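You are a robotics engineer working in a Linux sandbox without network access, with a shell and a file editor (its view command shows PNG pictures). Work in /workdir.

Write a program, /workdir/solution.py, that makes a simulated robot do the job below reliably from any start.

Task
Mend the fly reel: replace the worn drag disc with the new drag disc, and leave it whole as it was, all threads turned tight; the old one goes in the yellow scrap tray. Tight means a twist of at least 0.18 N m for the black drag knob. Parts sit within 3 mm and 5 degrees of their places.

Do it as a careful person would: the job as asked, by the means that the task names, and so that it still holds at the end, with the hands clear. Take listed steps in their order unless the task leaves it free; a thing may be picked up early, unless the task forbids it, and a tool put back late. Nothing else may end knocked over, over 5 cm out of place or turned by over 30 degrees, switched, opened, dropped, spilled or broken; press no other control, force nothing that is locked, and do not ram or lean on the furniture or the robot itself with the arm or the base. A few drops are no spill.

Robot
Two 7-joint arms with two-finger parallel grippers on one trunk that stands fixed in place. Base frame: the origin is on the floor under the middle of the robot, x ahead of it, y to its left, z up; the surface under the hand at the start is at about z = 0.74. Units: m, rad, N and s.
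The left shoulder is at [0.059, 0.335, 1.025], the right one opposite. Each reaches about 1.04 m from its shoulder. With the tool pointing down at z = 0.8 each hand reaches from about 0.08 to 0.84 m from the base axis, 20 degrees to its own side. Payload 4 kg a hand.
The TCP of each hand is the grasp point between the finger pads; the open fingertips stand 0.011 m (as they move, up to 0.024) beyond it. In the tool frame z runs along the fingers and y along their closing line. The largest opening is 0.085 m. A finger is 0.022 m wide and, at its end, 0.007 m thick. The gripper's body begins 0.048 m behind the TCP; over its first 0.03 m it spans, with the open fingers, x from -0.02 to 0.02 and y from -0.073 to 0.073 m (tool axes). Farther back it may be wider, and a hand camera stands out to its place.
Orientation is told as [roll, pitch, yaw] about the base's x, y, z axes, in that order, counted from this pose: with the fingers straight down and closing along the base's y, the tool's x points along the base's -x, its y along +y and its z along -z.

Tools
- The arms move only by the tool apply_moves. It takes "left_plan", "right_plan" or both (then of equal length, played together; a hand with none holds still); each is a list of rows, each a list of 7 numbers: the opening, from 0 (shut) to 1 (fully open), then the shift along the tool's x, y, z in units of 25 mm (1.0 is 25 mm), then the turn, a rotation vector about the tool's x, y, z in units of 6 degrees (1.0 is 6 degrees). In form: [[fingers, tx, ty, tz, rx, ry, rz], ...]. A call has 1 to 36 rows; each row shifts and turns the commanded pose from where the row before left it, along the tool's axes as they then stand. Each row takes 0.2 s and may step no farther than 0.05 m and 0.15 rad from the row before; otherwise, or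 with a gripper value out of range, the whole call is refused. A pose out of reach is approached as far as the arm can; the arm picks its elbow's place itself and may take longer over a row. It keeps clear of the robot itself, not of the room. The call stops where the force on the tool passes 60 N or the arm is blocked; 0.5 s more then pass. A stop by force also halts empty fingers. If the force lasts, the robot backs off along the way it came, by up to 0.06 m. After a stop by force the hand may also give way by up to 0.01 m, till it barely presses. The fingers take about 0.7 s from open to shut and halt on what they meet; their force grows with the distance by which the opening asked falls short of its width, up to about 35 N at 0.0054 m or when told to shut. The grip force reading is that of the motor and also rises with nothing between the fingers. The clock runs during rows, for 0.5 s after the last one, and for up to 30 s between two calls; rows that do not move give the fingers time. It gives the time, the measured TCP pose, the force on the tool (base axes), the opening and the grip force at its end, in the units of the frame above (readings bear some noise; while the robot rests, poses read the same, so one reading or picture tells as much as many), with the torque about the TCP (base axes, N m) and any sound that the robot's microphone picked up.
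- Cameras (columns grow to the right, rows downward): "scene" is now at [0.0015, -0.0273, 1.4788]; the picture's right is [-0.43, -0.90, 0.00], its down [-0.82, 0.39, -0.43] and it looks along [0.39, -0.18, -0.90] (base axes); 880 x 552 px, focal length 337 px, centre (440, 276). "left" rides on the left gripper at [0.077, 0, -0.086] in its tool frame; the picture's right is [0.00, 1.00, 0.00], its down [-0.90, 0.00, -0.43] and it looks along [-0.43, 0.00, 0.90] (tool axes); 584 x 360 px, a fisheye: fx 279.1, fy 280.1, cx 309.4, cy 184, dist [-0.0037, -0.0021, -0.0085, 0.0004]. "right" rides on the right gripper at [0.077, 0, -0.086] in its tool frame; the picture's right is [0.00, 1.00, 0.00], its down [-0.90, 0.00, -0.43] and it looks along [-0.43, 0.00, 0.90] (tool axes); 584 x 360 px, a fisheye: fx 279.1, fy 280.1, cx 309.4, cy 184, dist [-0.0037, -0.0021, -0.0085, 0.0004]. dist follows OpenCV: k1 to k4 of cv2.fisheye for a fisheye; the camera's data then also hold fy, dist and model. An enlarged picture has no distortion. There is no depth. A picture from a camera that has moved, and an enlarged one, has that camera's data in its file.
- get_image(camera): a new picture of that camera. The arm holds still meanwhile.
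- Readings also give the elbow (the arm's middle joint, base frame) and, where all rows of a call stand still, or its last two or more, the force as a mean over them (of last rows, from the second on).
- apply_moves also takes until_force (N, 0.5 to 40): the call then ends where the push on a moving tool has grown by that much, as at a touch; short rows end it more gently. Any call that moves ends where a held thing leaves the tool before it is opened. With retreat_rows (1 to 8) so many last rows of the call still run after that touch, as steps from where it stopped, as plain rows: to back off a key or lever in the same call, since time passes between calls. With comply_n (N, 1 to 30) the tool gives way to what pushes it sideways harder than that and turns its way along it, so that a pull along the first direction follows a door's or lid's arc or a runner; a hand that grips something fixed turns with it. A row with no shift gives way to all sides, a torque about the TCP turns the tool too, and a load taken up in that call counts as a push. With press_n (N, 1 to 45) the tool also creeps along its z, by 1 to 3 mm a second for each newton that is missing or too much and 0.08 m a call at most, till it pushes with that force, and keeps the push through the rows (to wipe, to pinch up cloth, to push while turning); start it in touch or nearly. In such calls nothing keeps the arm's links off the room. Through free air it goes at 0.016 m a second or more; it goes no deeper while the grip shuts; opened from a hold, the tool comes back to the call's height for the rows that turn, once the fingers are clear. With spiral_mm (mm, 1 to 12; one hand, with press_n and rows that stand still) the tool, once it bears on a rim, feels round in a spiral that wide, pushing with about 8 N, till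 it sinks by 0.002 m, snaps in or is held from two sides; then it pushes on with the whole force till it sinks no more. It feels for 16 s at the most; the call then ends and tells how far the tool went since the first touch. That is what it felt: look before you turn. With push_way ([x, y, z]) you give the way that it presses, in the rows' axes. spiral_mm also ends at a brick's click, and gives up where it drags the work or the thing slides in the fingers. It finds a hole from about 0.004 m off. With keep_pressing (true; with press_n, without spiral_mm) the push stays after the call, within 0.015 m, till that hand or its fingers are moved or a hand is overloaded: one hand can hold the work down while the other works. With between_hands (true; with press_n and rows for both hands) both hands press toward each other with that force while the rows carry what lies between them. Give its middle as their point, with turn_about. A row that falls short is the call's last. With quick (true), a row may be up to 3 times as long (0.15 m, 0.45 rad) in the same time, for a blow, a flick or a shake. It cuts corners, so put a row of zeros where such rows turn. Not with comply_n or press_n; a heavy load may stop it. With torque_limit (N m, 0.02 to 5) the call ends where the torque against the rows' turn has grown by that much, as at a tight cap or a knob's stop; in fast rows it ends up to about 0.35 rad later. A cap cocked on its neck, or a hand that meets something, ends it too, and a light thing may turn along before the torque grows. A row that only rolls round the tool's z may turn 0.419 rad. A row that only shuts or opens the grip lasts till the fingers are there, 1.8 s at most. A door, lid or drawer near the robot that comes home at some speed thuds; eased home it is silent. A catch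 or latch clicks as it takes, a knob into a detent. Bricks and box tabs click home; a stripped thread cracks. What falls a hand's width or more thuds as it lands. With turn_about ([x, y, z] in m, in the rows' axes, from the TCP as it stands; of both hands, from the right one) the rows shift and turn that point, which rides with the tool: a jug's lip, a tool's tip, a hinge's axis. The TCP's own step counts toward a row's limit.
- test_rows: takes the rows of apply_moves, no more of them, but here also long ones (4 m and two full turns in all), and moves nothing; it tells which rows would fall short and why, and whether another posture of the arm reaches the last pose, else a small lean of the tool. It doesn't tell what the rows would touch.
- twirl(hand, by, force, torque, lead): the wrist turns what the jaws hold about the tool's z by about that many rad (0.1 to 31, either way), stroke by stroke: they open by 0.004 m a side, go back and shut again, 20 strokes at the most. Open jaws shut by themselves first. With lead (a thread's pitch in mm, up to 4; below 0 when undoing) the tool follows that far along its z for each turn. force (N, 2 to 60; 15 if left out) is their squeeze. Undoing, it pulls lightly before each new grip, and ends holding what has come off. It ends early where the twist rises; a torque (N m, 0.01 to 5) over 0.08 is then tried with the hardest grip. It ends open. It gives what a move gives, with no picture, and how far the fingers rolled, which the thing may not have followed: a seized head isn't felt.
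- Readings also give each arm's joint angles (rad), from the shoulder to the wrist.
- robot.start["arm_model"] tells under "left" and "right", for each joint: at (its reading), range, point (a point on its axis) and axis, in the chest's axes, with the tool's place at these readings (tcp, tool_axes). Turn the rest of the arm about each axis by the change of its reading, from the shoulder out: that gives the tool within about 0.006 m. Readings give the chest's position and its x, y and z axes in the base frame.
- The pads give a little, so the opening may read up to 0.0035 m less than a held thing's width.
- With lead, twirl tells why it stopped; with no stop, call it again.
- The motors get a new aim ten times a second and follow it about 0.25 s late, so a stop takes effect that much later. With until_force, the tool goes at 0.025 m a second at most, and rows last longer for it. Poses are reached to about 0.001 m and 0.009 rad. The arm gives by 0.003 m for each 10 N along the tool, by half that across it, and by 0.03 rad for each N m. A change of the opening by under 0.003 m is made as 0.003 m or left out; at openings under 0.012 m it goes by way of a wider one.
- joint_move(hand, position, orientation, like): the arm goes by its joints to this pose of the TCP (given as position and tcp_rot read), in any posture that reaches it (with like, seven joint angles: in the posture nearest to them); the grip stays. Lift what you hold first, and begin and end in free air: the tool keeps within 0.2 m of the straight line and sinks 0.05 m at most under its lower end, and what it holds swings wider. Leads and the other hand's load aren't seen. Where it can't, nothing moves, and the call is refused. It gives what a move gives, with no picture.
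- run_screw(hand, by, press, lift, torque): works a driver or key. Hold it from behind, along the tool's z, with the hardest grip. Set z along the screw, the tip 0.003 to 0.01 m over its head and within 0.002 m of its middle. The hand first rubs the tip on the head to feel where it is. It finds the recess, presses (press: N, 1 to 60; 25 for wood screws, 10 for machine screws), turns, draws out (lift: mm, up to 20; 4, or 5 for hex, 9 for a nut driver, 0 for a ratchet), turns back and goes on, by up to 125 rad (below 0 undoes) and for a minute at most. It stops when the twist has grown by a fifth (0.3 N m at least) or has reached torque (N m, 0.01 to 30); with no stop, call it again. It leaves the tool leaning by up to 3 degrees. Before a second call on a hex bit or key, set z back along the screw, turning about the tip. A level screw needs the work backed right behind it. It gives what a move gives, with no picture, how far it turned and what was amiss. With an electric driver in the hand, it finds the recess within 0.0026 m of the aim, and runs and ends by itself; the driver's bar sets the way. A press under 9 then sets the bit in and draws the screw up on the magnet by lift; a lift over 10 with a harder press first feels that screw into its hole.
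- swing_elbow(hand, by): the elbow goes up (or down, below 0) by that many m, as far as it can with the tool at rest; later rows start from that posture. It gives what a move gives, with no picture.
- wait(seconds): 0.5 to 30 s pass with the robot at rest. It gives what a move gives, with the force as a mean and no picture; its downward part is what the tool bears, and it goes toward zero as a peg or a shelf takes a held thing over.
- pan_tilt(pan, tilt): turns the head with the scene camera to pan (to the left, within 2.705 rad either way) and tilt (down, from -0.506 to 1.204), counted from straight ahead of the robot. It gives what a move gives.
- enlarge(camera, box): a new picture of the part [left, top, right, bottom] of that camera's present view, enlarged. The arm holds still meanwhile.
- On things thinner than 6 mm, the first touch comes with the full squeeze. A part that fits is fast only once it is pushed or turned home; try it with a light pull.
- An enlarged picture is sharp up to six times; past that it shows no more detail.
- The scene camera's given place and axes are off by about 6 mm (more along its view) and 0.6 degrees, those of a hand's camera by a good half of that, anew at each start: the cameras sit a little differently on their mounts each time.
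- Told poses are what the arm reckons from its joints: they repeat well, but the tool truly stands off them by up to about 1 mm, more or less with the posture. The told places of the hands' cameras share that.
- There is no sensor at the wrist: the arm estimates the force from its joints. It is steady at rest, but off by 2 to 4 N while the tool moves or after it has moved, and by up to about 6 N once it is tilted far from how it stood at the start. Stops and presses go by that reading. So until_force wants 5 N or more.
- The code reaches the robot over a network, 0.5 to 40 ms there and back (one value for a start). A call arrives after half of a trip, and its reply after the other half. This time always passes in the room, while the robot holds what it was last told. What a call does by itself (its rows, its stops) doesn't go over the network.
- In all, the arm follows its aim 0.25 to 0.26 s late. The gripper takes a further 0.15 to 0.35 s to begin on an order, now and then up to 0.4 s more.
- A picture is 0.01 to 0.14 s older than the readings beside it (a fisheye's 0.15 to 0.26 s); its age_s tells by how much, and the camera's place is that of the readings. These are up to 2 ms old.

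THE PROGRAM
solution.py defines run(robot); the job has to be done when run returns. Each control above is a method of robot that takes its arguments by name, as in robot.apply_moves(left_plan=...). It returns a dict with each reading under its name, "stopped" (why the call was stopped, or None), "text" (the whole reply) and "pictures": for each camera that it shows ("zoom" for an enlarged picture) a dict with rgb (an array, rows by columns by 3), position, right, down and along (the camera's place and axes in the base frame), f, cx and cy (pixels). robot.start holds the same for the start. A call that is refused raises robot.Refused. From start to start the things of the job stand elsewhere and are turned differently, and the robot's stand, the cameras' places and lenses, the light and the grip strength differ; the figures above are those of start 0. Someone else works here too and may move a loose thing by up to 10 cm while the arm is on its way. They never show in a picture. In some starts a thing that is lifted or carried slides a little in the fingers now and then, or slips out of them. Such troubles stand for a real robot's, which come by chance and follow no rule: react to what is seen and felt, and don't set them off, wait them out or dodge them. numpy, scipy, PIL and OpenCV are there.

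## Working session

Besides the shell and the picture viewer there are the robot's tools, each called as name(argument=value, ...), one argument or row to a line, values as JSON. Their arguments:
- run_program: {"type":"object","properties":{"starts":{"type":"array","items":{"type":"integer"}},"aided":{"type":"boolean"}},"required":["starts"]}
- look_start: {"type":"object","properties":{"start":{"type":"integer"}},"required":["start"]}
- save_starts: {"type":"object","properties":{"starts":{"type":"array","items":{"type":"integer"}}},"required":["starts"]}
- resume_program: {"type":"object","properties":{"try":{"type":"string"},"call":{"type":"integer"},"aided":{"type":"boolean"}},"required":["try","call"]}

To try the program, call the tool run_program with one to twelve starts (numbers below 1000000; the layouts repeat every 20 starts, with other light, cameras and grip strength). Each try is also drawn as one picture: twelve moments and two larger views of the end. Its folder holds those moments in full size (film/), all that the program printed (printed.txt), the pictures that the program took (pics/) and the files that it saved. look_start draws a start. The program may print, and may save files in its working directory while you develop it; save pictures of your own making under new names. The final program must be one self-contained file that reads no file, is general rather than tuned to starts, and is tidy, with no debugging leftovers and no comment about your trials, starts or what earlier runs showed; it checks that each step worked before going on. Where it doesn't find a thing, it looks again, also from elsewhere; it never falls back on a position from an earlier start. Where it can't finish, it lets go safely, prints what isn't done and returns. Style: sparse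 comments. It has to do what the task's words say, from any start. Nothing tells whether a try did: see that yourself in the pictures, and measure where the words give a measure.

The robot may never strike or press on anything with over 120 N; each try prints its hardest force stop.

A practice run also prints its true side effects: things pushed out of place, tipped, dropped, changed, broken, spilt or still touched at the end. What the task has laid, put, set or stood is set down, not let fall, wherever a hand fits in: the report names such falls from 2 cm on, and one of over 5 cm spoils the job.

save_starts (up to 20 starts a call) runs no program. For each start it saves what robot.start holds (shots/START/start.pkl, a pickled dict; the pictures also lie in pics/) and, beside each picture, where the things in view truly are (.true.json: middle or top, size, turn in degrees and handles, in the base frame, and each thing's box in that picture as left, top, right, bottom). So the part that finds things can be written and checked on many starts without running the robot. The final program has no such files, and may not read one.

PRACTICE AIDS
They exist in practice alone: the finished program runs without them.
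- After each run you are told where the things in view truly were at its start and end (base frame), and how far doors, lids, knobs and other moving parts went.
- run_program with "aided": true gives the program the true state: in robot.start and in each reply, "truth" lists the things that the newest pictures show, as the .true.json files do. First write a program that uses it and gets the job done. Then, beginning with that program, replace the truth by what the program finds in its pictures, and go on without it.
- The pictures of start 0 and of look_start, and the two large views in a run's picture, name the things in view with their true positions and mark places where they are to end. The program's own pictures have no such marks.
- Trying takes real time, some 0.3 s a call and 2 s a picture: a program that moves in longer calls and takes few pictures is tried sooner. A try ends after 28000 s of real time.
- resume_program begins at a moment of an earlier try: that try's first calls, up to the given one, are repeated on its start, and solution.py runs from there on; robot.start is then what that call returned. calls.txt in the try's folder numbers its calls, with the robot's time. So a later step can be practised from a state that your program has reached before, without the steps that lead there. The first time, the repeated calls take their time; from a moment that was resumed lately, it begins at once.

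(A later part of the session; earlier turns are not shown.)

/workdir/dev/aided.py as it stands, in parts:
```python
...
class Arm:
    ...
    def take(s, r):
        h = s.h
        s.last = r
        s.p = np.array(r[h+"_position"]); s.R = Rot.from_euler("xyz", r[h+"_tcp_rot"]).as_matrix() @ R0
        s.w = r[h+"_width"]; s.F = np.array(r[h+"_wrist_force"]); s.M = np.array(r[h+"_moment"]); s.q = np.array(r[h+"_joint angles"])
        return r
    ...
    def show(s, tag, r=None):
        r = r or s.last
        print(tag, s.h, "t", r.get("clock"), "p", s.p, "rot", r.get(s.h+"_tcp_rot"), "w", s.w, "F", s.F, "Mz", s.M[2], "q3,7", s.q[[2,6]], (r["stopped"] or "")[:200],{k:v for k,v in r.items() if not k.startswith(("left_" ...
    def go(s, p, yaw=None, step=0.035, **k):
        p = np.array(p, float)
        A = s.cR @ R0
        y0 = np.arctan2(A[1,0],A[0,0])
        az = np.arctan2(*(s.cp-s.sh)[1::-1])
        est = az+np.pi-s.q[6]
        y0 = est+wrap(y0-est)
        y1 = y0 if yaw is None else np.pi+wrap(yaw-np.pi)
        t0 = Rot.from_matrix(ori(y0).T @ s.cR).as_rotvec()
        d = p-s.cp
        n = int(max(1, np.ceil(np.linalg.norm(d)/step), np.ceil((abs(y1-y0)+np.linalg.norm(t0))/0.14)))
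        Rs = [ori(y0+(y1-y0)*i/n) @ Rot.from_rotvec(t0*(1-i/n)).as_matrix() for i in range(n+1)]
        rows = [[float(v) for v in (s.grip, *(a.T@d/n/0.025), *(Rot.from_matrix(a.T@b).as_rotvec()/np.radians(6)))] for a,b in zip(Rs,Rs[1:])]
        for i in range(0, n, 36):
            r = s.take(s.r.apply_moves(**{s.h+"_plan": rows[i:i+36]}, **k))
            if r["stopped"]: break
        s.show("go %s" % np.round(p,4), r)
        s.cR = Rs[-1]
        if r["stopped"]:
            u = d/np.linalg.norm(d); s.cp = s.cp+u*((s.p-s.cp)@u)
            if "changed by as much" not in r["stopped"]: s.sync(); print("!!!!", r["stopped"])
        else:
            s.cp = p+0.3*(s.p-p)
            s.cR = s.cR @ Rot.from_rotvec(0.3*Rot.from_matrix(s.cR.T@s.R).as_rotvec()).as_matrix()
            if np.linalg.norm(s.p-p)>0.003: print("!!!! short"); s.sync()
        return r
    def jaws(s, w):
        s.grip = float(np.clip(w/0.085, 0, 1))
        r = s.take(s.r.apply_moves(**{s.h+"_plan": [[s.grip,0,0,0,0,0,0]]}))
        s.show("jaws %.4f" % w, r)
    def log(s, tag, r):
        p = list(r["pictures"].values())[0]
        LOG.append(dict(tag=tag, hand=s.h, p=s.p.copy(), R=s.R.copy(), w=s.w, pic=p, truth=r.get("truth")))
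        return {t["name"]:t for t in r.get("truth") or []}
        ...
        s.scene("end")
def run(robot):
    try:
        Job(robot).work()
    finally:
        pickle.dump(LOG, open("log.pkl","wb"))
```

View /workdir/runs/010_start6/film.png

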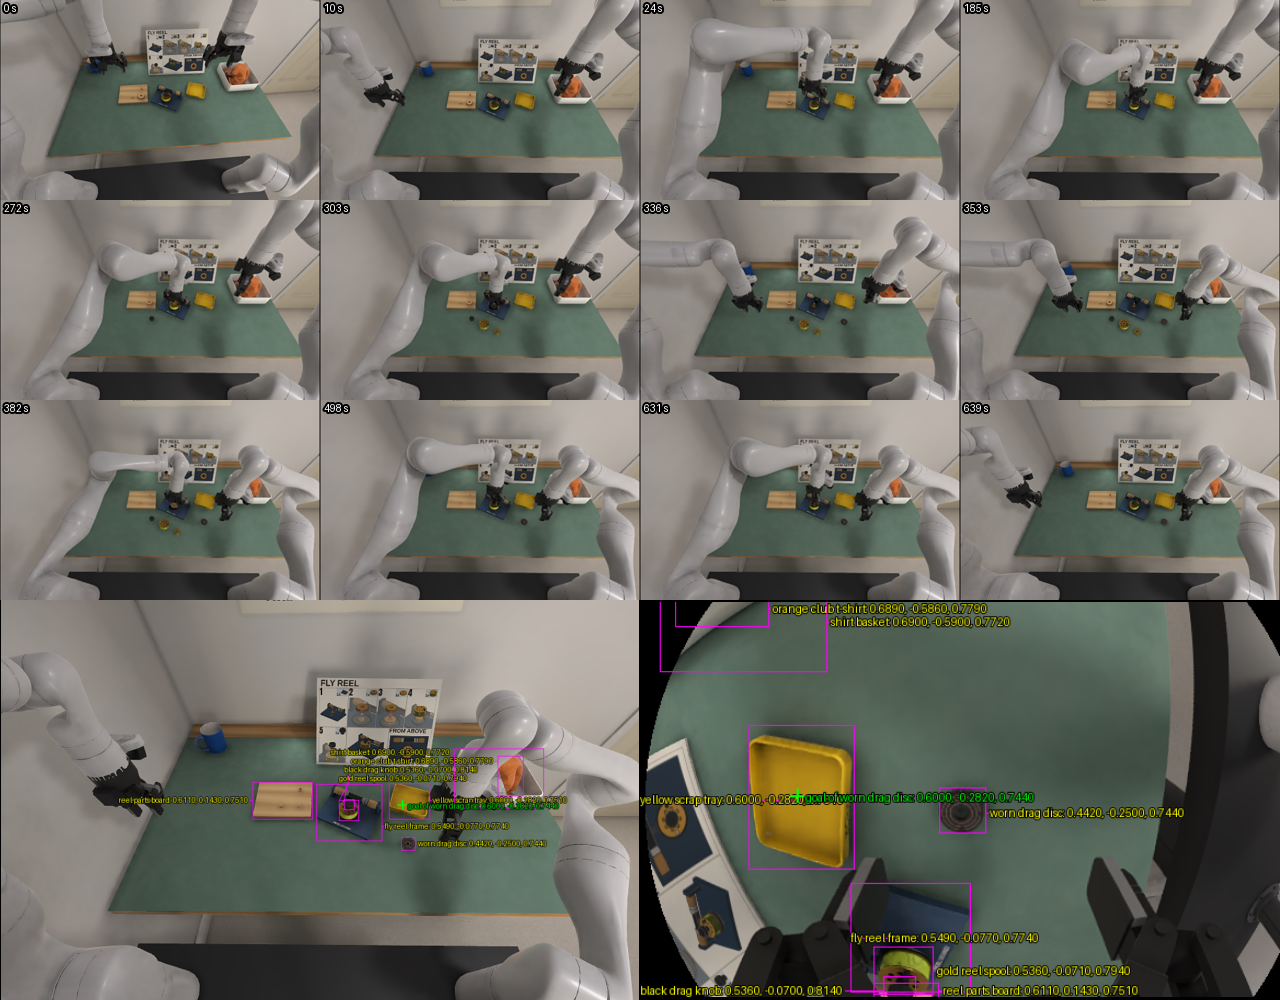

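```bash
cd /workdir; python3 - <<'EOF'
import pickle
L=pickle.load(open('runs/010_start1/log.pkl','rb'))
for e in L:
    t={t['name']:t for t in e['truth']}
    if 'gold reel spool' in t and e['tag'].split()[0] in('seated','wide','end'): print(e['tag'],t['gold reel spool']['yaw'],end='; ')
EOF
echo; grep -n twirl runs/010_start1/calls.txt | head -3
python3 - <<'EOF'
s=open('/workdir/dev/aided.py').read()
s=s.replace("est = az+np.pi-s.q[6]","est = az+np.pi-s.side*s.q[6]")
s=s.replace('''if not k.startswith(("left_","right_","chest","head","stopped"))''','''if not k.startswith(("left_","right_","chest","head","stopped","hardest","stops"))''')
open('/workdir/dev/aided.py','w').write(s)
s=s[:s.index("def run(robot)")]+'''
def run(robot):
    if "left_position" not in robot.start: robot.start = robot.wait(seconds=0.5)
    a = Arm(robot,"left"); a.grip=0.045/0.085
    c = np.array([0.5569,0.0543,0])
    def roll(by, rise, **k):
        n = int(np.ceil(abs(by)/0.41))
        try:
            r = a.take(robot.apply_moves(left_plan=[[a.grip,0,0,-rise/n/0.025,0,0,-by/n/np.radians(6)]]*n, **k))
        except robot.Refused as e:
            print("refused", e); return
        a.show("roll %.2f"%by); 
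        return r
    def kn():
        t = {t["name"]:t for t in robot.get_image(camera="left")["truth"]}
        print("    knob", t["black drag knob"]["yaw"], t["black drag knob"]["centre"], "frame", t["fly reel frame"]["yaw"], t["fly reel frame"]["centre"], "spool", t["gold reel spool"]["yaw"])
    a.jaws(0.038)
    roll(-2.0-a.q[6]*-1*-1 if 0 else a.q[6]-2.1,0)
    for i in range(4):
        a.jaws(0); roll(4.2,0.00067); a.jaws(0.038); kn(); roll(-4.2,0)
    for i in range(5):
        roll(4.2,0); a.jaws(0); r=roll(-4.2,-0.00067,torque_limit=0.25); kn()
        if r["stopped"]: break
        a.jaws(0.038)
        if i==0: roll(-0.01,0)
'''
s=s.replace("    for i in range(5):\n        roll(4.2,0);","    for i in range(5):\n        roll(a.q[6]+2.1,0);")
open('/workdir/solution.py','w').write(s)
EOF
```

```text
wide spool -62.0; wide knob -62.0; wide spool -62.0; wide plate -69.0; wide worn -69.0; wide worn -69.0; wide worn -69.0; wide worn -69.0; wide new -69.0; seated new -69.0; wide plate -69.0; seated plate -69.0; wide spool -69.0; seated spool -69.0; wide knob -69.0; wide knob -69.0; end wide -69.0; end -69.0; 
26:26 94.5 s twirl
28:28 166.7 s twirl
30:30 238.4 s twirl
```

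resume_program(
  try="010_start1",
  call=25,
  aided=true,
)

```text
start 1: the program ran to its end; ended at 132 s after 47 calls; force stops 0; side effects: reel knob is still touched; picture: runs/011_start1/film.png
truly, at the start (base frame, m): fly reel frame middle [0.569, 0.061, 0.774], turned -62.0 degrees; new drag disc middle [0.619, 0.244, 0.761], turned -100.0 degrees; gold reel spool middle [0.557, 0.054, 0.794], turned -62.0 degrees; black drag knob middle [0.557, 0.054, 0.814], turned -62.0 degrees; worn tray top [0.692, -0.141, 0.744], turned -81.0 degrees; yellow scrap tray middle [0.692, -0.141, 0.751], turned -81.0 degrees; orange club t-shirt middle [0.739, -0.436, 0.779], its own corners (two of the hem, then the upper outer ends) [[0.642, -0.451, 0.746], [0.732, -0.469, 0.746], [0.812, -0.499, 0.745], [0.703, -0.354, 0.745]], the middle of its top edge [0.838, -0.399, 0.755], 21% lying open; reel parts board middle [0.664, 0.292, 0.751], turned -100.0 degrees; shirt basket middle [0.74, -0.44, 0.772], turned -90.0 degrees
truly, at the end (base frame, m): fly reel frame middle [0.569, 0.061, 0.774], turned -62.0 degrees; new drag disc middle [0.619, 0.244, 0.761], turned -100.0 degrees; brass pressure plate middle [0.557, 0.054, 0.79], turned -62.0 degrees; gold reel spool middle [0.557, 0.054, 0.794], turned -62.0 degrees; black drag knob middle [0.557, 0.054, 0.814], turned -80.0 degrees; worn tray top [0.692, -0.141, 0.744], turned -81.0 degrees; yellow scrap tray middle [0.692, -0.141, 0.751], turned -81.0 degrees; reel parts board middle [0.664, 0.292, 0.751], turned -100.0 degrees; fly reel leaflet middle [0.917, -0.033, 0.873], turned -86.0 degrees; orange club t-shirt middle [0.739, -0.436, 0.779], its own corners (two of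 the hem, then the upper outer ends) [[0.642, -0.451, 0.746], [0.732, -0.469, 0.746], [0.812, -0.499, 0.745], [0.703, -0.354, 0.745]], the middle of its top edge [0.838, -0.399, 0.755], 21% lying open; shirt basket middle [0.74, -0.44, 0.772], turned -90.0 degrees
roll 4.25 left t 95.8 p [0.5568 0.0535 0.8427] rot [0.002, -0.002, -2.131] w 0.0376 F [-1.1  0.1  0.8] Mz 0.0 q3,7 [ 1.117 -0.897]  {}
jaws 0.0000 left t 96.9 p [0.5568 0.0546 0.8422] rot [0.002, -0.002, -2.131] w 0.0292 F [-1.6 -0.2  1.6] Mz -0.03 q3,7 [ 1.114 -0.895]  {}
roll -4.20 left t 100.7 p [0.556  0.0543 0.8417] rot [0.0, -0.002, -0.057] w 0.0292 F [-4.1  0.5  1.9] Mz -0.03 q3,7 [-0.988  2.126]  {}
    knob 62.0 [0.557, 0.054, 0.815] frame -62.0 [0.569, 0.061, 0.774] spool -62.0
jaws 0.0380 left t 101.9 p [0.5569 0.0541 0.8406] rot [0.0, -0.002, -0.057] w 0.0376 F [-1.5  0.2  0.6] Mz -0.01 q3,7 [-0.986  2.128]  {}
roll 4.23 left t 105.8 p [0.5569 0.054  0.8412] rot [-0.001, 0.005, -2.108] w 0.0376 F [-0.3  0.1  0.1] Mz -0.08 q3,7 [ 1.063 -0.948]  {}
jaws 0.0000 left t 106.9 p [0.5565 0.0541 0.8411] rot [-0.004, 0.005, -2.11] w 0.0292 F [-1.7  1.2  0. ] Mz -0.1 q3,7 [ 1.061 -0.949]  {}
roll -4.20 left t 112.8 p [0.5563 0.0543 0.8405] rot [-0.002, 0.002, -0.031] w 0.0292 F [-6.  -0.4  0.2] Mz 0.05 q3,7 [-0.981  2.105]  {}
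    knob -180.0 [0.557, 0.054, 0.814] frame -62.0 [0.569, 0.061, 0.774] spool -62.0
jaws 0.0380 left t 114.8 p [0.5565 0.0544 0.8405] rot [-0.002, 0.002, -0.037] w 0.038 F [-0.6  0.   1.5] Mz 0.07 q3,7 [-0.979  2.112]  {}
roll 4.21 left t 118.8 p [0.5568 0.054  0.8401] rot [0.002, 0.0, -2.096] w 0.038 F [-0.7 -0.2  1.7] Mz 0.02 q3,7 [ 1.1   -0.937]  {}
jaws 0.0000 left t 119.9 p [0.5565 0.0544 0.84  ] rot [0.002, 0.0, -2.096] w 0.0292 F [-3.1 -0.2  0.8] Mz -0.03 q3,7 [ 1.098 -0.937]  {}
roll -4.20 left t 123.7 p [0.5561 0.0538 0.8396] rot [0.003, -0.003, -0.014] w 0.0292 F [-7.2  1.2  1.6] Mz -0.01 q3,7 [-1.059  2.044]  {}
    knob -61.0 [0.557, 0.054, 0.814] frame -62.0 [0.569, 0.061, 0.774] spool -62.0
jaws 0.0380 left t 126.0 p [0.5564 0.0538 0.8397] rot [0.003, -0.004, -0.019] w 0.0376 F [-0.9  0.6  0.5] Mz 0.1 q3,7 [-1.058  2.049]  {}
roll 4.15 left t 129.8 p [0.5567 0.0535 0.8395] rot [-0.002, 0.005, -2.147] w 0.0376 F [-0.2 -0.3  0.2] Mz 0.06 q3,7 [ 1.002 -0.937]  {}
jaws 0.0000 left t 131.1 p [0.5564 0.0538 0.8394] rot [-0.004, 0.005, -2.147] w 0.0292 F [-1.6  0.5 -0.1] Mz -0.04 q3,7 [ 0.998 -0.937]  {}
roll -4.20 left t 132.2 p [0.5563 0.0539 0.8393] rot [-0.005, 0.003, -2.564] w 0.0292 F [0.2 0.9 0.1] Mz -0.27 q3,7 [ 0.71 -0.67] stopped in row 3 (left hand): the torque grew by the amount asked; the commanded pose is now the measured one {}
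    knob -80.0 [0.557, 0.054, 0.814] frame -62.0 [0.569, 0.061, 0.774] spool -62.0
```

```bash
cd /workdir; cut -c1-230 runs/011_start1/printed.txt | sed 's/ left//; s/ *{}//'
```

```text
jaws 0.0380 t 34.0 p [0.5568 0.0538 0.839 ] rot [0.002, 0.003, -2.656] w 0.0383 F [-0.7  0.9  1.6] Mz 0.07 q3,7 [-0.3   -1.178]
roll -3.28 t 37.4 p [0.5574 0.0549 0.8392] rot [-0.002, 0.002, 0.349] w 0.0383 F [-1.2 -0.4 -0.5] Mz -0.02 q3,7 [-1.299  1.592]
jaws 0.0000 t 38.7 p [0.5573 0.0545 0.8389] rot [0.002, 0.002, 0.353] w 0.0292 F [-2.1  1.7  0.8] Mz 0.11 q3,7 [-1.293  1.59 ]
roll 4.20 t 42.5 p [0.5562 0.0534 0.8397] rot [0.003, -0.007, -1.724] w 0.0292 F [-6.6  1.8 -1. ] Mz -0.02 q3,7 [ 1.047 -1.326]
jaws 0.0380 t 44.0 p [0.5564 0.0532 0.8399] rot [0.003, -0.007, -1.722] w 0.0376 F [-2.2 -0.2  0.3] Mz -0.01 q3,7 [ 1.045 -1.328]
    knob 179.0 [0.557, 0.054, 0.814] frame -62.0 [0.569, 0.061, 0.774] spool -62.0
roll -4.20 t 47.9 p [0.5574 0.0537 0.8408] rot [-0.002, -0.004, 0.352] w 0.0376 F [-1.2  1.4  0.2] Mz -0.08 q3,7 [-1.054  1.686]
jaws 0.0000 t 49.0 p [0.5564 0.0542 0.8395] rot [0.0, -0.002, 0.352] w 0.0292 F [-0.3  1.8  0.7] Mz 0.04 q3,7 [-1.051  1.682]
roll 4.20 t 52.8 p [0.5563 0.0536 0.8403] rot [-0.002, -0.002, -1.726] w 0.0292 F [-4.3  3.  -0.8] Mz -0.09 q3,7 [ 0.991 -1.356]
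jaws 0.0380 t 54.8 p [0.5564 0.0534 0.8404] rot [0.0, -0.002, -1.721] w 0.038 F [-0.2  0.3  0.3] Mz 0.01 q3,7 [ 0.99  -1.363]
    knob 61.0 [0.557, 0.054, 0.815] frame -62.0 [0.569, 0.061, 0.774] spool -62.0
roll -4.20 t 58.6 p [0.5576 0.0537 0.8423] rot [0.0, 0.002, 0.349] w 0.038 F [-1.5  0.3 -0.4] Mz -0.14 q3,7 [-1.054  1.695]
jaws 0.0000 t 59.7 p [0.557  0.0542 0.841 ] rot [0.0, 0.002, 0.349] w 0.0292 F [-2.   1.1  0.4] Mz -0.1 q3,7 [-1.051  1.695]
roll 4.20 t 63.6 p [0.5563 0.0535 0.8416] rot [0.0, -0.002, -1.728] w 0.0292 F [-4.3  2.  -2.2] Mz -0.07 q3,7 [ 0.997 -1.353]
jaws 0.0380 t 65.1 p [0.5564 0.0532 0.8418] rot [0.002, -0.002, -1.728] w 0.0376 F [-1.2  0.2 -0.4] Mz 0.08 q3,7 [ 0.993 -1.356]
    knob -58.0 [0.557, 0.054, 0.816] frame -62.0 [0.569, 0.061, 0.774] spool -62.0
roll -4.20 t 69.1 p [0.5578 0.055  0.8426] rot [0.0, 0.0, 0.351] w 0.0376 F [-0.8 -0.5 -0.2] Mz -0.13 q3,7 [-1.047  1.695]
jaws 0.0000 t 70.2 p [0.5571 0.0542 0.8425] rot [0.002, 0.0, 0.351] w 0.0288 F [-1.4 -0.1  0.9] Mz -0.01 q3,7 [-1.045  1.695]
roll 4.20 t 74.0 p [0.5564 0.0534 0.843 ] rot [-0.002, -0.005, -1.726] w 0.0288 F [-5.5  1.7 -1.5] Mz -0.05 q3,7 [ 1.03 -1.34]
jaws 0.0380 t 75.5 p [0.5567 0.0533 0.8431] rot [0.0, -0.005, -1.726] w 0.0376 F [-0.4  0.6  0.1] Mz -0.05 q3,7 [ 1.026 -1.34 ]
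    knob -177.0 [0.557, 0.054, 0.816] frame -62.0 [0.569, 0.061, 0.774] spool -62.0
roll -4.20 t 79.3 p [0.5575 0.0543 0.8433] rot [-0.003, -0.004, 0.351] w 0.0376 F [-0.5  1.2  0. ] Mz -0.09 q3,7 [-1.129  1.655]
roll 3.75 t 82.9 p [0.557  0.0538 0.8432] rot [-0.002, 0.003, -2.175] w 0.0376 F [-1.   0.5 -1.3] Mz -0.14 q3,7 [ 0.988 -0.918]
jaws 0.0000 t 84.0 p [0.5564 0.0539 0.8435] rot [-0.003, 0.003, -2.175] w 0.0292 F [-2.5  1.   1.8] Mz -0.15 q3,7 [ 0.986 -0.92 ]
roll -4.20 t 89.7 p [0.5566 0.0541 0.8429] rot [-0.007, -0.003, -0.092] w 0.0292 F [-5.2  1.6  1.3] Mz -0.11 q3,7 [-1.03   2.145]
    knob -57.0 [0.557, 0.054, 0.816] frame -62.0 [0.569, 0.061, 0.774] spool -62.0
jaws 0.0380 t 91.2 p [0.5566 0.0541 0.8429] rot [-0.007, -0.003, -0.094] w 0.0376 F [-1.1 -0.2 -0.4] Mz -0.1 q3,7 [-1.03   2.145]
roll -0.01 t 91.9 p [0.5568 0.0543 0.842 ] rot [0.002, -0.002, -0.103] w 0.0376 F [-0.6  0.1  0.4] Mz -0.07 q3,7 [-1.026  2.152]
roll 4.25 t 95.8 p [0.5568 0.0535 0.8427] rot [0.002, -0.002, -2.131] w 0.0376 F [-1.1  0.1  0.8] Mz 0.0 q3,7 [ 1.117 -0.897]
jaws 0.0000 t 96.9 p [0.5568 0.0546 0.8422] rot [0.002, -0.002, -2.131] w 0.0292 F [-1.6 -0.2  1.6] Mz -0.03 q3,7 [ 1.114 -0.895]
roll -4.20 t 100.7 p [0.556  0.0543 0.8417] rot [0.0, -0.002, -0.057] w 0.0292 F [-4.1  0.5  1.9] Mz -0.03 q3,7 [-0.988  2.126]
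    knob 62.0 [0.557, 0.054, 0.815] frame -62.0 [0.569, 0.061, 0.774] spool -62.0
jaws 0.0380 t 101.9 p [0.5569 0.0541 0.8406] rot [0.0, -0.002, -0.057] w 0.0376 F [-1.5  0.2  0.6] Mz -0.01 q3,7 [-0.986  2.128]
roll 4.23 t 105.8 p [0.5569 0.054  0.8412] rot [-0.001, 0.005, -2.108] w 0.0376 F [-0.3  0.1  0.1] Mz -0.08 q3,7 [ 1.063 -0.948]
jaws 0.0000 t 106.9 p [0.5565 0.0541 0.8411] rot [-0.004, 0.005, -2.11] w 0.0292 F [-1.7  1.2  0. ] Mz -0.1 q3,7 [ 1.061 -0.949]
roll -4.20 t 112.8 p [0.5563 0.0543 0.8405] rot [-0.002, 0.002, -0.031] w 0.0292 F [-6.  -0.4  0.2] Mz 0.05 q3,7 [-0.981  2.105]
    knob -180.0 [0.557, 0.054, 0.814] frame -62.0 [0.569, 0.061, 0.774] spool -62.0
jaws 0.0380 t 114.8 p [0.5565 0.0544 0.8405] rot [-0.002, 0.002, -0.037] w 0.038 F [-0.6  0.   1.5] Mz 0.07 q3,7 [-0.979  2.112]
roll 4.21 t 118.8 p [0.5568 0.054  0.8401] rot [0.002, 0.0, -2.096] w 0.038 F [-0.7 -0.2  1.7] Mz 0.02 q3,7 [ 1.1   -0.937]
jaws 0.0000 t 119.9 p [0.5565 0.0544 0.84  ] rot [0.002, 0.0, -2.096] w 0.0292 F [-3.1 -0.2  0.8] Mz -0.03 q3,7 [ 1.098 -0.937]
roll -4.20 t 123.7 p [0.5561 0.0538 0.8396] rot [0.003, -0.003, -0.014] w 0.0292 F [-7.2  1.2  1.6] Mz -0.01 q3,7 [-1.059  2.044]
    knob -61.0 [0.557, 0.054, 0.814] frame -62.0 [0.569, 0.061, 0.774] spool -62.0
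jaws 0.0380 t 126.0 p [0.5564 0.0538 0.8397] rot [0.003, -0.004, -0.019] w 0.0376 F [-0.9  0.6  0.5] Mz 0.1 q3,7 [-1.058  2.049]
roll 4.15 t 129.8 p [0.5567 0.0535 0.8395] rot [-0.002, 0.005, -2.147] w 0.0376 F [-0.2 -0.3  0.2] Mz 0.06 q3,7 [ 1.002 -0.937]
jaws 0.0000 t 131.1 p [0.5564 0.0538 0.8394] rot [-0.004, 0.005, -2.147] w 0.0292 F [-1.6  0.5 -0.1] Mz -0.04 q3,7 [ 0.998 -0.937]
roll -4.20 t 132.2 p [0.5563 0.0539 0.8393] rot [-0.005, 0.003, -2.564] w 0.0292 F [0.2 0.9 0.1] Mz -0.27 q3,7 [ 0.71 -0.67] stopped in row 3 (left hand): the torque grew by the amount asked; the commanded pose is now the mea
    knob -80.0 [0.557, 0.054, 0.814] frame -62.0 [0.569, 0.061, 0.774] spool -62.0
```

```bash
cd /workdir && ls && ls dev runs && cat dev/aided.py
```

```text
dev
pics
runs
shots
solution.py
start0
dev:
aided.py
lib0.py
mont.py

runs:
002_start0
003_start0
004_start0
005_start0
006_start0
007_start0
008_start0
009_start0
010_start1
010_start2
010_start4
010_start6
011_start1
import numpy as np, pickle
from scipy.spatial.transform import Rotation as Rot
np.set_printoptions(precision=4, suppress=True, linewidth=200)
R0 = np.diag([-1.0, 1.0, -1.0])
UP = np.array([0,0,1.0])
def ori(yaw, lean=0.0):
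    return Rot.from_euler("z", yaw).as_matrix() @ Rot.from_euler("y", lean).as_matrix() @ R0
def wrap(a): return (a+np.pi)%(2*np.pi)-np.pi
def tip(w): return 0.011+np.sqrt(0.05715**2-(0.03716-(0.085-w)/2)**2)-0.04342
LOG=[]
class Lost(Exception): pass
class Arm:
    def __init__(s, robot, hand):
        s.r, s.h = robot, hand
        s.side = 1 if hand=="left" else -1
        s.sh = np.array([0.059,0.335*s.side,1.025])
        s.take(robot.start); s.grip = 1.0; s.sync()
    def sync(s):
        s.cp, s.cR = s.p.copy(), s.R.copy()
    def take(s, r):
        h = s.h
        s.last = r
        s.p = np.array(r[h+"_position"]); s.R = Rot.from_euler("xyz", r[h+"_tcp_rot"]).as_matrix() @ R0
        s.w = r[h+"_width"]; s.F = np.array(r[h+"_wrist_force"]); s.M = np.array(r[h+"_moment"]); s.q = np.array(r[h+"_joint angles"])
        return r
    def stretch(s, p):
        return np.linalg.norm(np.array(p)+0.3095*UP-s.sh)
    def show(s, tag, r=None):
        r = r or s.last
        print(tag, s.h, "t", r.get("clock"), "p", s.p, "rot", r.get(s.h+"_tcp_rot"), "w", s.w, "F", s.F, "Mz", s.M[2], "q3,7", s.q[[2,6]], (r["stopped"] or "")[:200],{k:v for k,v in r.items() if not k.startswith(("left_","right_","chest","head","stopped","hardest","stops")) and "allow" not in k and k not in ("text","stopped","clock","truth","pictures")})
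    def go(s, p, yaw=None, step=0.035, **k):
        p = np.array(p, float)
        A = s.cR @ R0
        y0 = np.arctan2(A[1,0],A[0,0])
        az = np.arctan2(*(s.cp-s.sh)[1::-1])
        est = az+np.pi-s.side*s.q[6]
        y0 = est+wrap(y0-est)
        y1 = y0 if yaw is None else np.pi+wrap(yaw-np.pi)
        t0 = Rot.from_matrix(ori(y0).T @ s.cR).as_rotvec()
        d = p-s.cp
        n = int(max(1, np.ceil(np.linalg.norm(d)/step), np.ceil((abs(y1-y0)+np.linalg.norm(t0))/0.14)))
        Rs = [ori(y0+(y1-y0)*i/n) @ Rot.from_rotvec(t0*(1-i/n)).as_matrix() for i in range(n+1)]
        rows = [[float(v) for v in (s.grip, *(a.T@d/n/0.025), *(Rot.from_matrix(a.T@b).as_rotvec()/np.radians(6)))] for a,b in zip(Rs,Rs[1:])]
        for i in range(0, n, 36):
            r = s.take(s.r.apply_moves(**{s.h+"_plan": rows[i:i+36]}, **k))
            if r["stopped"]: break
        s.show("go %s" % np.round(p,4), r)
        s.cR = Rs[-1]
        if r["stopped"]:
            u = d/np.linalg.norm(d); s.cp = s.cp+u*((s.p-s.cp)@u)
            if "changed by as much" not in r["stopped"]: s.sync(); print("!!!!", r["stopped"])
        else:
            s.cp = p+0.3*(s.p-p)
            s.cR = s.cR @ Rot.from_rotvec(0.3*Rot.from_matrix(s.cR.T@s.R).as_rotvec()).as_matrix()
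            if np.linalg.norm(s.p-p)>0.003: print("!!!! short"); s.sync()
        return r
    def jaws(s, w):
        s.grip = float(np.clip(w/0.085, 0, 1))
        r = s.take(s.r.apply_moves(**{s.h+"_plan": [[s.grip,0,0,0,0,0,0]]}))
        s.show("jaws %.4f" % w, r)
    def log(s, tag, r):
        p = list(r["pictures"].values())[0]
        LOG.append(dict(tag=tag, hand=s.h, p=s.p.copy(), R=s.R.copy(), w=s.w, pic=p, truth=r.get("truth")))
        return {t["name"]:t for t in r.get("truth") or []}
    def fish(s, tag):
        return s.log(tag, s.r.get_image(camera=s.h))
    def zoom(s, tag, X, rad):
        a = s.R @ np.array([-0.4315,0,0.9021]); ri = s.R @ np.array([0,1.,0]); dn = s.R @ np.array([-0.9021,0,-0.4315])
        d = np.asarray(X) - (s.p + s.R @ np.array([0.077,0,-0.086]))
        x,y,z = d@ri, d@dn, d@a
        th = np.arctan2(np.hypot(x,y), z); k = th/max(np.hypot(x,y),1e-9)
        u,v = 309.4+279.1*x*k, 184+280.1*y*k
        half = 279*np.arctan(rad/np.linalg.norm(d))
        box=[int(max(0,u-half)),int(max(0,v-half*0.6)),int(min(584,u+half)),int(min(360,v+half*0.6))]
        return s.log(tag, s.r.enlarge(camera=s.h, box=box))
NAME = dict(knob="black drag knob", spool="gold reel spool", plate="brass pressure plate", worn="worn drag disc", new="new drag disc", tray="yellow scrap tray", frame="fly reel frame")
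W = dict(knob=.029, spool=.06, plate=.037, worn=.042, new=.042)
H = dict(knob=.024, spool=.025, plate=.008, worn=.009, new=.009)
TIP = dict(knob=.013, spool=.007, plate=.001, worn=.001, new=.001)
SEAT = dict(knob=.062, spool=.037, plate=.046, worn=.037, new=.037)
def foot(t): return np.array([*t["centre"][:2], t["foot_top_z"][0]])
class Job:
    def __init__(s, robot):
        s.r = robot; s.L = Arm(robot,"left"); s.Rr = Arm(robot,"right"); s.at = {}
    def scene(s, tag):
        s.L.log(tag+" wide", s.r.get_image(camera="scene"))
        T = s.L.log(tag, s.r.enlarge(camera="scene", box=[280,160,600,360]))
        for k,n in NAME.items():
            if n in T: s.note(k,T[n])
        return T
    def note(s,k,t):
        f = foot(t)
        if k in s.at and np.linalg.norm(f-s.at[k])>0.004: print("!!!! moved",k,s.at[k],f,t["tilt"],t["yaw"])
        s.at[k]=f
        if k=="frame": s.yaw = np.radians(t["yaw"]+270)
    def rest(s,a):
        a.go([*a.cp[:2], max(a.cp[2],0.90)]); a.go([0.40,0.42*a.side,0.98],np.pi)
    def look(s,a,k,yaw):
        for i in range(3):
            f = s.at[k].copy()
            back = ori(yaw)[:,0]*-0.025
            a.go(f*[1,1,0]+back+[0,0,max(f[2]+H[k]+0.075,0.86)],yaw)
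            T = a.fish("wide "+k)
            a.zoom("near "+k, f+H[k]*UP, W[k]/2+0.015)
            for kk,n in NAME.items():
                if n in T: s.note(kk,T[n])
            if np.linalg.norm(f-s.at[k])<0.005: return T[NAME[k]]
    def pick(s,a,k,yaw):
        a.jaws(min(0.085,W[k]+0.016))
        t = s.look(a,k,yaw)
        if t["tilt"]>10: raise RuntimeError("tilted %s"%t)
        f = s.at[k]
        g = f+(TIP[k]+tip(W[k]))*UP
        a.go(g+0.03*UP,yaw)
        a.go(g,yaw,step=0.005,until_force=8)
        a.jaws(0)
        s.lift(a,k)
    def lift(s,a,k):
        a.go([*a.cp[:2],0.82+TIP[k]+tip(W[k])],step=0.015)
        s.held(a,k)
    def held(s,a,k):
        T = a.zoom("held "+k, a.p-(TIP[k]+tip(W[k])-H[k])*UP, W[k]/2+0.015)
        t = T.get(NAME[k])
        if t: print("   in hand",k,a.R.T@(foot(t)-a.p),"nominal",TIP[k]+tip(W[k]),"tilt",t["tilt"])
        if a.w < W[k]-0.006 or not t or np.linalg.norm(foot(t)-a.p)>0.055:
            raise Lost()
        return foot(t)-a.p
    def put(s,a,k,P,yaw):
        a.go([*P[:2],a.cp[2]],yaw)
        off = s.held(a,k)
        a.go(P-off+0.008*UP,yaw)
        a.go(P-off-0.006*UP,yaw,step=0.002,until_force=5)
        if a.w < W[k]-0.006: raise Lost()
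        a.jaws(min(0.085,W[k]+0.012))
        a.go([*a.cp[:2],0.87])
        s.at[k]=P
    def mount(s,a,k):
        back = ori(s.yaw)[:,0]*-0.035
        a.go([*(s.axis+back)[:2],0.83+TIP[k]+tip(W[k])],s.yaw)
        T = a.zoom("reel for "+k, s.axis+0.785*UP, 0.05)
        s.note("frame",T[NAME["frame"]])
        s.axis = (s.at["frame"]+ori(s.yaw)[:,0]*-0.0137)*[1,1,0]
        off = s.held(a,k)
        P = s.axis+(0.74+SEAT[k])*UP
        a.go([*(P-off)[:2],a.cp[2]],s.yaw)
        a.go([*(P-off)[:2],0.817-off[2]],s.yaw)
        a.go(P-off-0.004*UP,s.yaw,step=0.002,until_force=6)
        if a.w < W[k]-0.006: raise Lost()
        print("   seat error",k,(a.p+off-P))
        s.at[k]=P
        if k!="knob":
            a.jaws(min(0.085,W[k]+0.012))
            a.go([*a.cp[:2],0.87])
            a.zoom("seated "+k,P+H[k]*UP,0.045)
    def carry(s,a,k,yaw,fn,have=False):
        for i in range(3):
            try:
                if not have: s.pick(a,k,yaw)
                return fn()
            except Lost:
                have=False
                print("!!!! lost",k)
                a.fish("lost "+k); a.jaws(0.085); s.rest(a); s.scene("after loss")
    def work(s):
        L,Rr = s.L,s.Rr
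        s.r.pan_tilt(pan=0.0,tilt=0.9)
        s.rest(L); s.rest(Rr)
        s.scene("survey")
        s.axis = s.at["spool"]*[1,1,0]
        a,b = (L,Rr) if L.stretch(s.axis+0.88*UP)<max(0.70,Rr.stretch(s.axis+0.88*UP)) else (Rr,L)
        print("main",a.h,a.stretch(s.axis+0.88*UP))
        s.look(a,"spool",s.yaw); s.axis = s.at["spool"]*[1,1,0]
        for dy,z,back in ((1.5,0.87,0.02),(-1.5,0.87,0.02),(0,0.93,0.05)):
            y = s.yaw+dy
            a.go(s.axis+z*UP-ori(y)[:,0]*back,y)
            a.zoom("calib",s.axis+0.802*UP,0.042)
        s.look(a,"knob",s.yaw); s.axis = s.at["spool"]*[1,1,0]
        a.jaws(0)
        a.go(s.axis+0.862*UP,s.yaw)
        a.go(s.axis+0.84*UP,s.yaw,step=0.002,until_force=5)
        a.go(s.axis+0.865*UP,s.yaw)
        a.jaws(0.045)
        rolled=0
        for i in range(6):
            a.go(s.axis+(0.839+rolled/6283)*UP,None,step=0.01)
            r = a.take(s.r.twirl(hand=a.h,by=-13,lead=-1.0,force=30)); a.show("twirl"); a.sync(); a.grip=a.w/0.085
            rolled -= r["fingers rolled"]
            if r["stopped"]: break
        a.grip=0
        fw = ori(s.yaw)[:,0]; sd = np.array([-fw[1],fw[0],0])
        spot = lambda u: s.axis+0.74*UP-0.135*fw+u*sd
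        s.lift(a,"knob")
        s.carry(a,"knob",s.yaw,lambda: s.put(a,"knob",spot(0.085*a.side),s.yaw),have=True)
        s.carry(a,"spool",s.yaw,lambda: s.put(a,"spool",spot(0),s.yaw))
        s.at["plate"]=s.axis+0.786*UP; s.at["worn"]=s.axis+0.777*UP
        s.carry(a,"plate",s.yaw,lambda: s.put(a,"plate",spot(-0.085*a.side),s.yaw))
        relay = s.axis*[1,0,0]+0.74*UP-[0.05,0,0]+[0,-0.19,0]
        def tray(h):
            h.go([*(s.at["tray"][:2]-[0.04,0]),0.88],np.pi)
            T = h.fish("wide tray"); s.note("tray",T[NAME["tray"]])
            s.put(h,"worn",s.at["tray"]+[-0.015,0,0.004],np.pi)
            h.zoom("in tray",s.at["worn"],0.08)
        if a.stretch(s.at["tray"]+[-0.015,0,0.12])<0.725:
            s.carry(a,"worn",s.yaw,lambda: tray(a))
        else:
            relay = np.array([s.axis[0]-0.1,s.axis[1]-0.19,0.74])
            s.carry(a,"worn",s.yaw,lambda: s.put(a,"worn",relay,np.pi))
            s.rest(a)
            s.carry(b,"worn",np.pi,lambda: tray(b))
            s.rest(b)
        if a.stretch(s.at["new"]+0.1*UP)>0.725:
            relay = np.array([s.axis[0]-0.1,s.axis[1]+0.19,0.74])
            s.rest(a)
            s.carry(b,"new",np.pi,lambda: s.put(b,"new",relay,np.pi))
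            s.rest(b)
        for k in ("new","plate","spool","knob"):
            s.carry(a,k,s.yaw,lambda: s.mount(a,k))
        rolled=0
        for i in range(6):
            r = a.take(s.r.twirl(hand=a.h,by=13,lead=1.0,force=30,torque=0.4)); a.show("twirl"); a.sync(); a.grip=a.w/0.085
            rolled += r["fingers rolled"]
            if r["stopped"]: break
            a.go(s.axis+max(0.839,0.845-rolled/6283)*UP,None,step=0.01)
        a.go(s.axis+0.87*UP)
        s.look(a,"knob",s.yaw)
        s.rest(a)
        s.scene("end")
def run(robot):
    try:
        Job(robot).work()
    finally:
        pickle.dump(LOG, open("log.pkl","wb"))
```

```bash
cd /workdir && cat dev/lib0.py | head -150; cat dev/mont.py; ls runs/010_start1 | head -20; ls shots/0 shots/0/pics
```

```text
import numpy as np, pickle
from scipy.spatial.transform import Rotation as Rot
np.set_printoptions(precision=4, suppress=True, linewidth=200)
R0 = np.diag([-1.0, 1.0, -1.0])
def ori(yaw, lean=0.0):
    return Rot.from_euler("z", yaw).as_matrix() @ Rot.from_euler("y", -lean).as_matrix() @ R0
class Arm:
    def __init__(s, robot, hand):
        s.r, s.h = robot, hand
        s.take(robot.start if hand+'_position' in robot.start else robot.wait(seconds=0.5)); s.grip = min(1.0, s.w/0.085); s.sync()
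    def sync(s):
        s.cp, s.cR = s.p.copy(), s.R.copy()
    def take(s, r):
        h = s.h
        if h+"_position" in r:
            s.last = r
            s.p = np.array(r[h+"_position"]); s.R = Rot.from_euler("xyz", r[h+"_tcp_rot"]).as_matrix() @ R0
            s.w = r[h+"_width"]; s.F = np.array(r[h+"_wrist_force"]); s.M = np.array(r[h+"_moment"]); s.q = np.array(r[h+"_joint angles"])
        return r
    def rows(s, p, R, step=0.04, turn=0.14, n=1):
        rv = Rot.from_matrix(s.cR.T @ R).as_rotvec()
        d = np.asarray(p) - s.cp
        n = int(max(n, np.ceil(np.linalg.norm(d)/step), np.ceil(np.linalg.norm(rv)/turn)))
        out = []
        for i in range(n):
            Ri = s.cR @ Rot.from_rotvec(rv*i/n).as_matrix()
            out.append([s.grip, *(Ri.T @ d/n/0.025), *(rv/n/np.radians(6))])
        return [[float(v) for v in r] for r in out]
    def play(s, rows, **k):
        for i in range(0, len(rows), 36):
            r = s.take(s.r.apply_moves(**{s.h+"_plan": rows[i:i+36]}, **k))
            if r["stopped"]: break
        return r
    def show(s, tag, r=None):
        r = r or s.last
        print(tag, s.h, "t", r.get("clock"), "p", s.p, "rot", r.get(s.h+"_tcp_rot"), "w", s.w, "gf", r.get(s.h+"_grip_force"), "F", s.F, "M", s.M, "stop", (r["stopped"] or "")[:150], {k:v for k,v in r.items() if not k.startswith(("left_","right_","chest","head")) and "allow" not in k and not k.startswith("stopped") and k not in ("text","stopped","clock","truth","pictures")})
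    def go(s, p, R=None, step=0.04, **k):
        R = s.cR if R is None else R
        r = s.play(s.rows(p, R, step), **k)
        s.cp, s.cR = np.array(p,float), R
        if r["stopped"]: s.sync()
        s.show("go %s" % np.round(p,4), r)
        return r
    def jaws(s, w):
        s.grip = float(np.clip(w/0.085, 0, 1))
        r = s.play([[s.grip,0,0,0,0,0,0]])
        s.show("jaws %.4f" % w, r)
        return r
    def zoom(s, X, half=50):
        a = s.R @ np.array([-0.4315,0,0.9021]); ri = s.R @ np.array([0,1.,0]); dn = s.R @ np.array([-0.9021,0,-0.4315])
        d = np.asarray(X) - (s.p + s.R @ np.array([0.077,0,-0.086]))
        x,y,z = d@ri, d@dn, d@a
        th = np.arctan2(np.hypot(x,y), z); k = th/max(np.hypot(x,y),1e-9)
        u,v = 309.4+279.1*x*k, 184+280.1*y*k
        box=[int(u-half),int(v-half*0.616),int(u+half),int(v+half*0.616)]
        r = s.r.enlarge(camera=s.h, box=box)
        return r
def truth(r):
    for t in r.get("truth", []):
        if any(w in t["name"] for w in ("shirt","leaf","tray","board")): continue
        print("   T", t["name"], t["centre"], t["yaw"], t["tilt"], t["foot_top_z"])
import sys
from PIL import Image
fs=sys.argv[2:]; n=int(sys.argv[1])
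ims=[Image.open(f).convert('RGB') for f in fs]
w=max(i.width for i in ims); h=max(i.height for i in ims)
W=Image.new('RGB',(w*n,h*((len(ims)+n-1)//n)))
for i,im in enumerate(ims): W.paste(im,((i%n)*w,(i//n)*h))
if W.width>1800: W=W.resize((1800,W.height*1800//W.width),Image.LANCZOS)
W.save('/tmp/m.png')
calls.txt
film
film.png
log.pkl
pics
printed.txt
solution.py
shots/0:
pics
start.pkl

shots/0/pics:
000_left.json
000_left.png
000_left.true.json
000_right.json
000_right.png
000_right.true.json
000_scene.json
000_scene.png
000_scene.true.json
```

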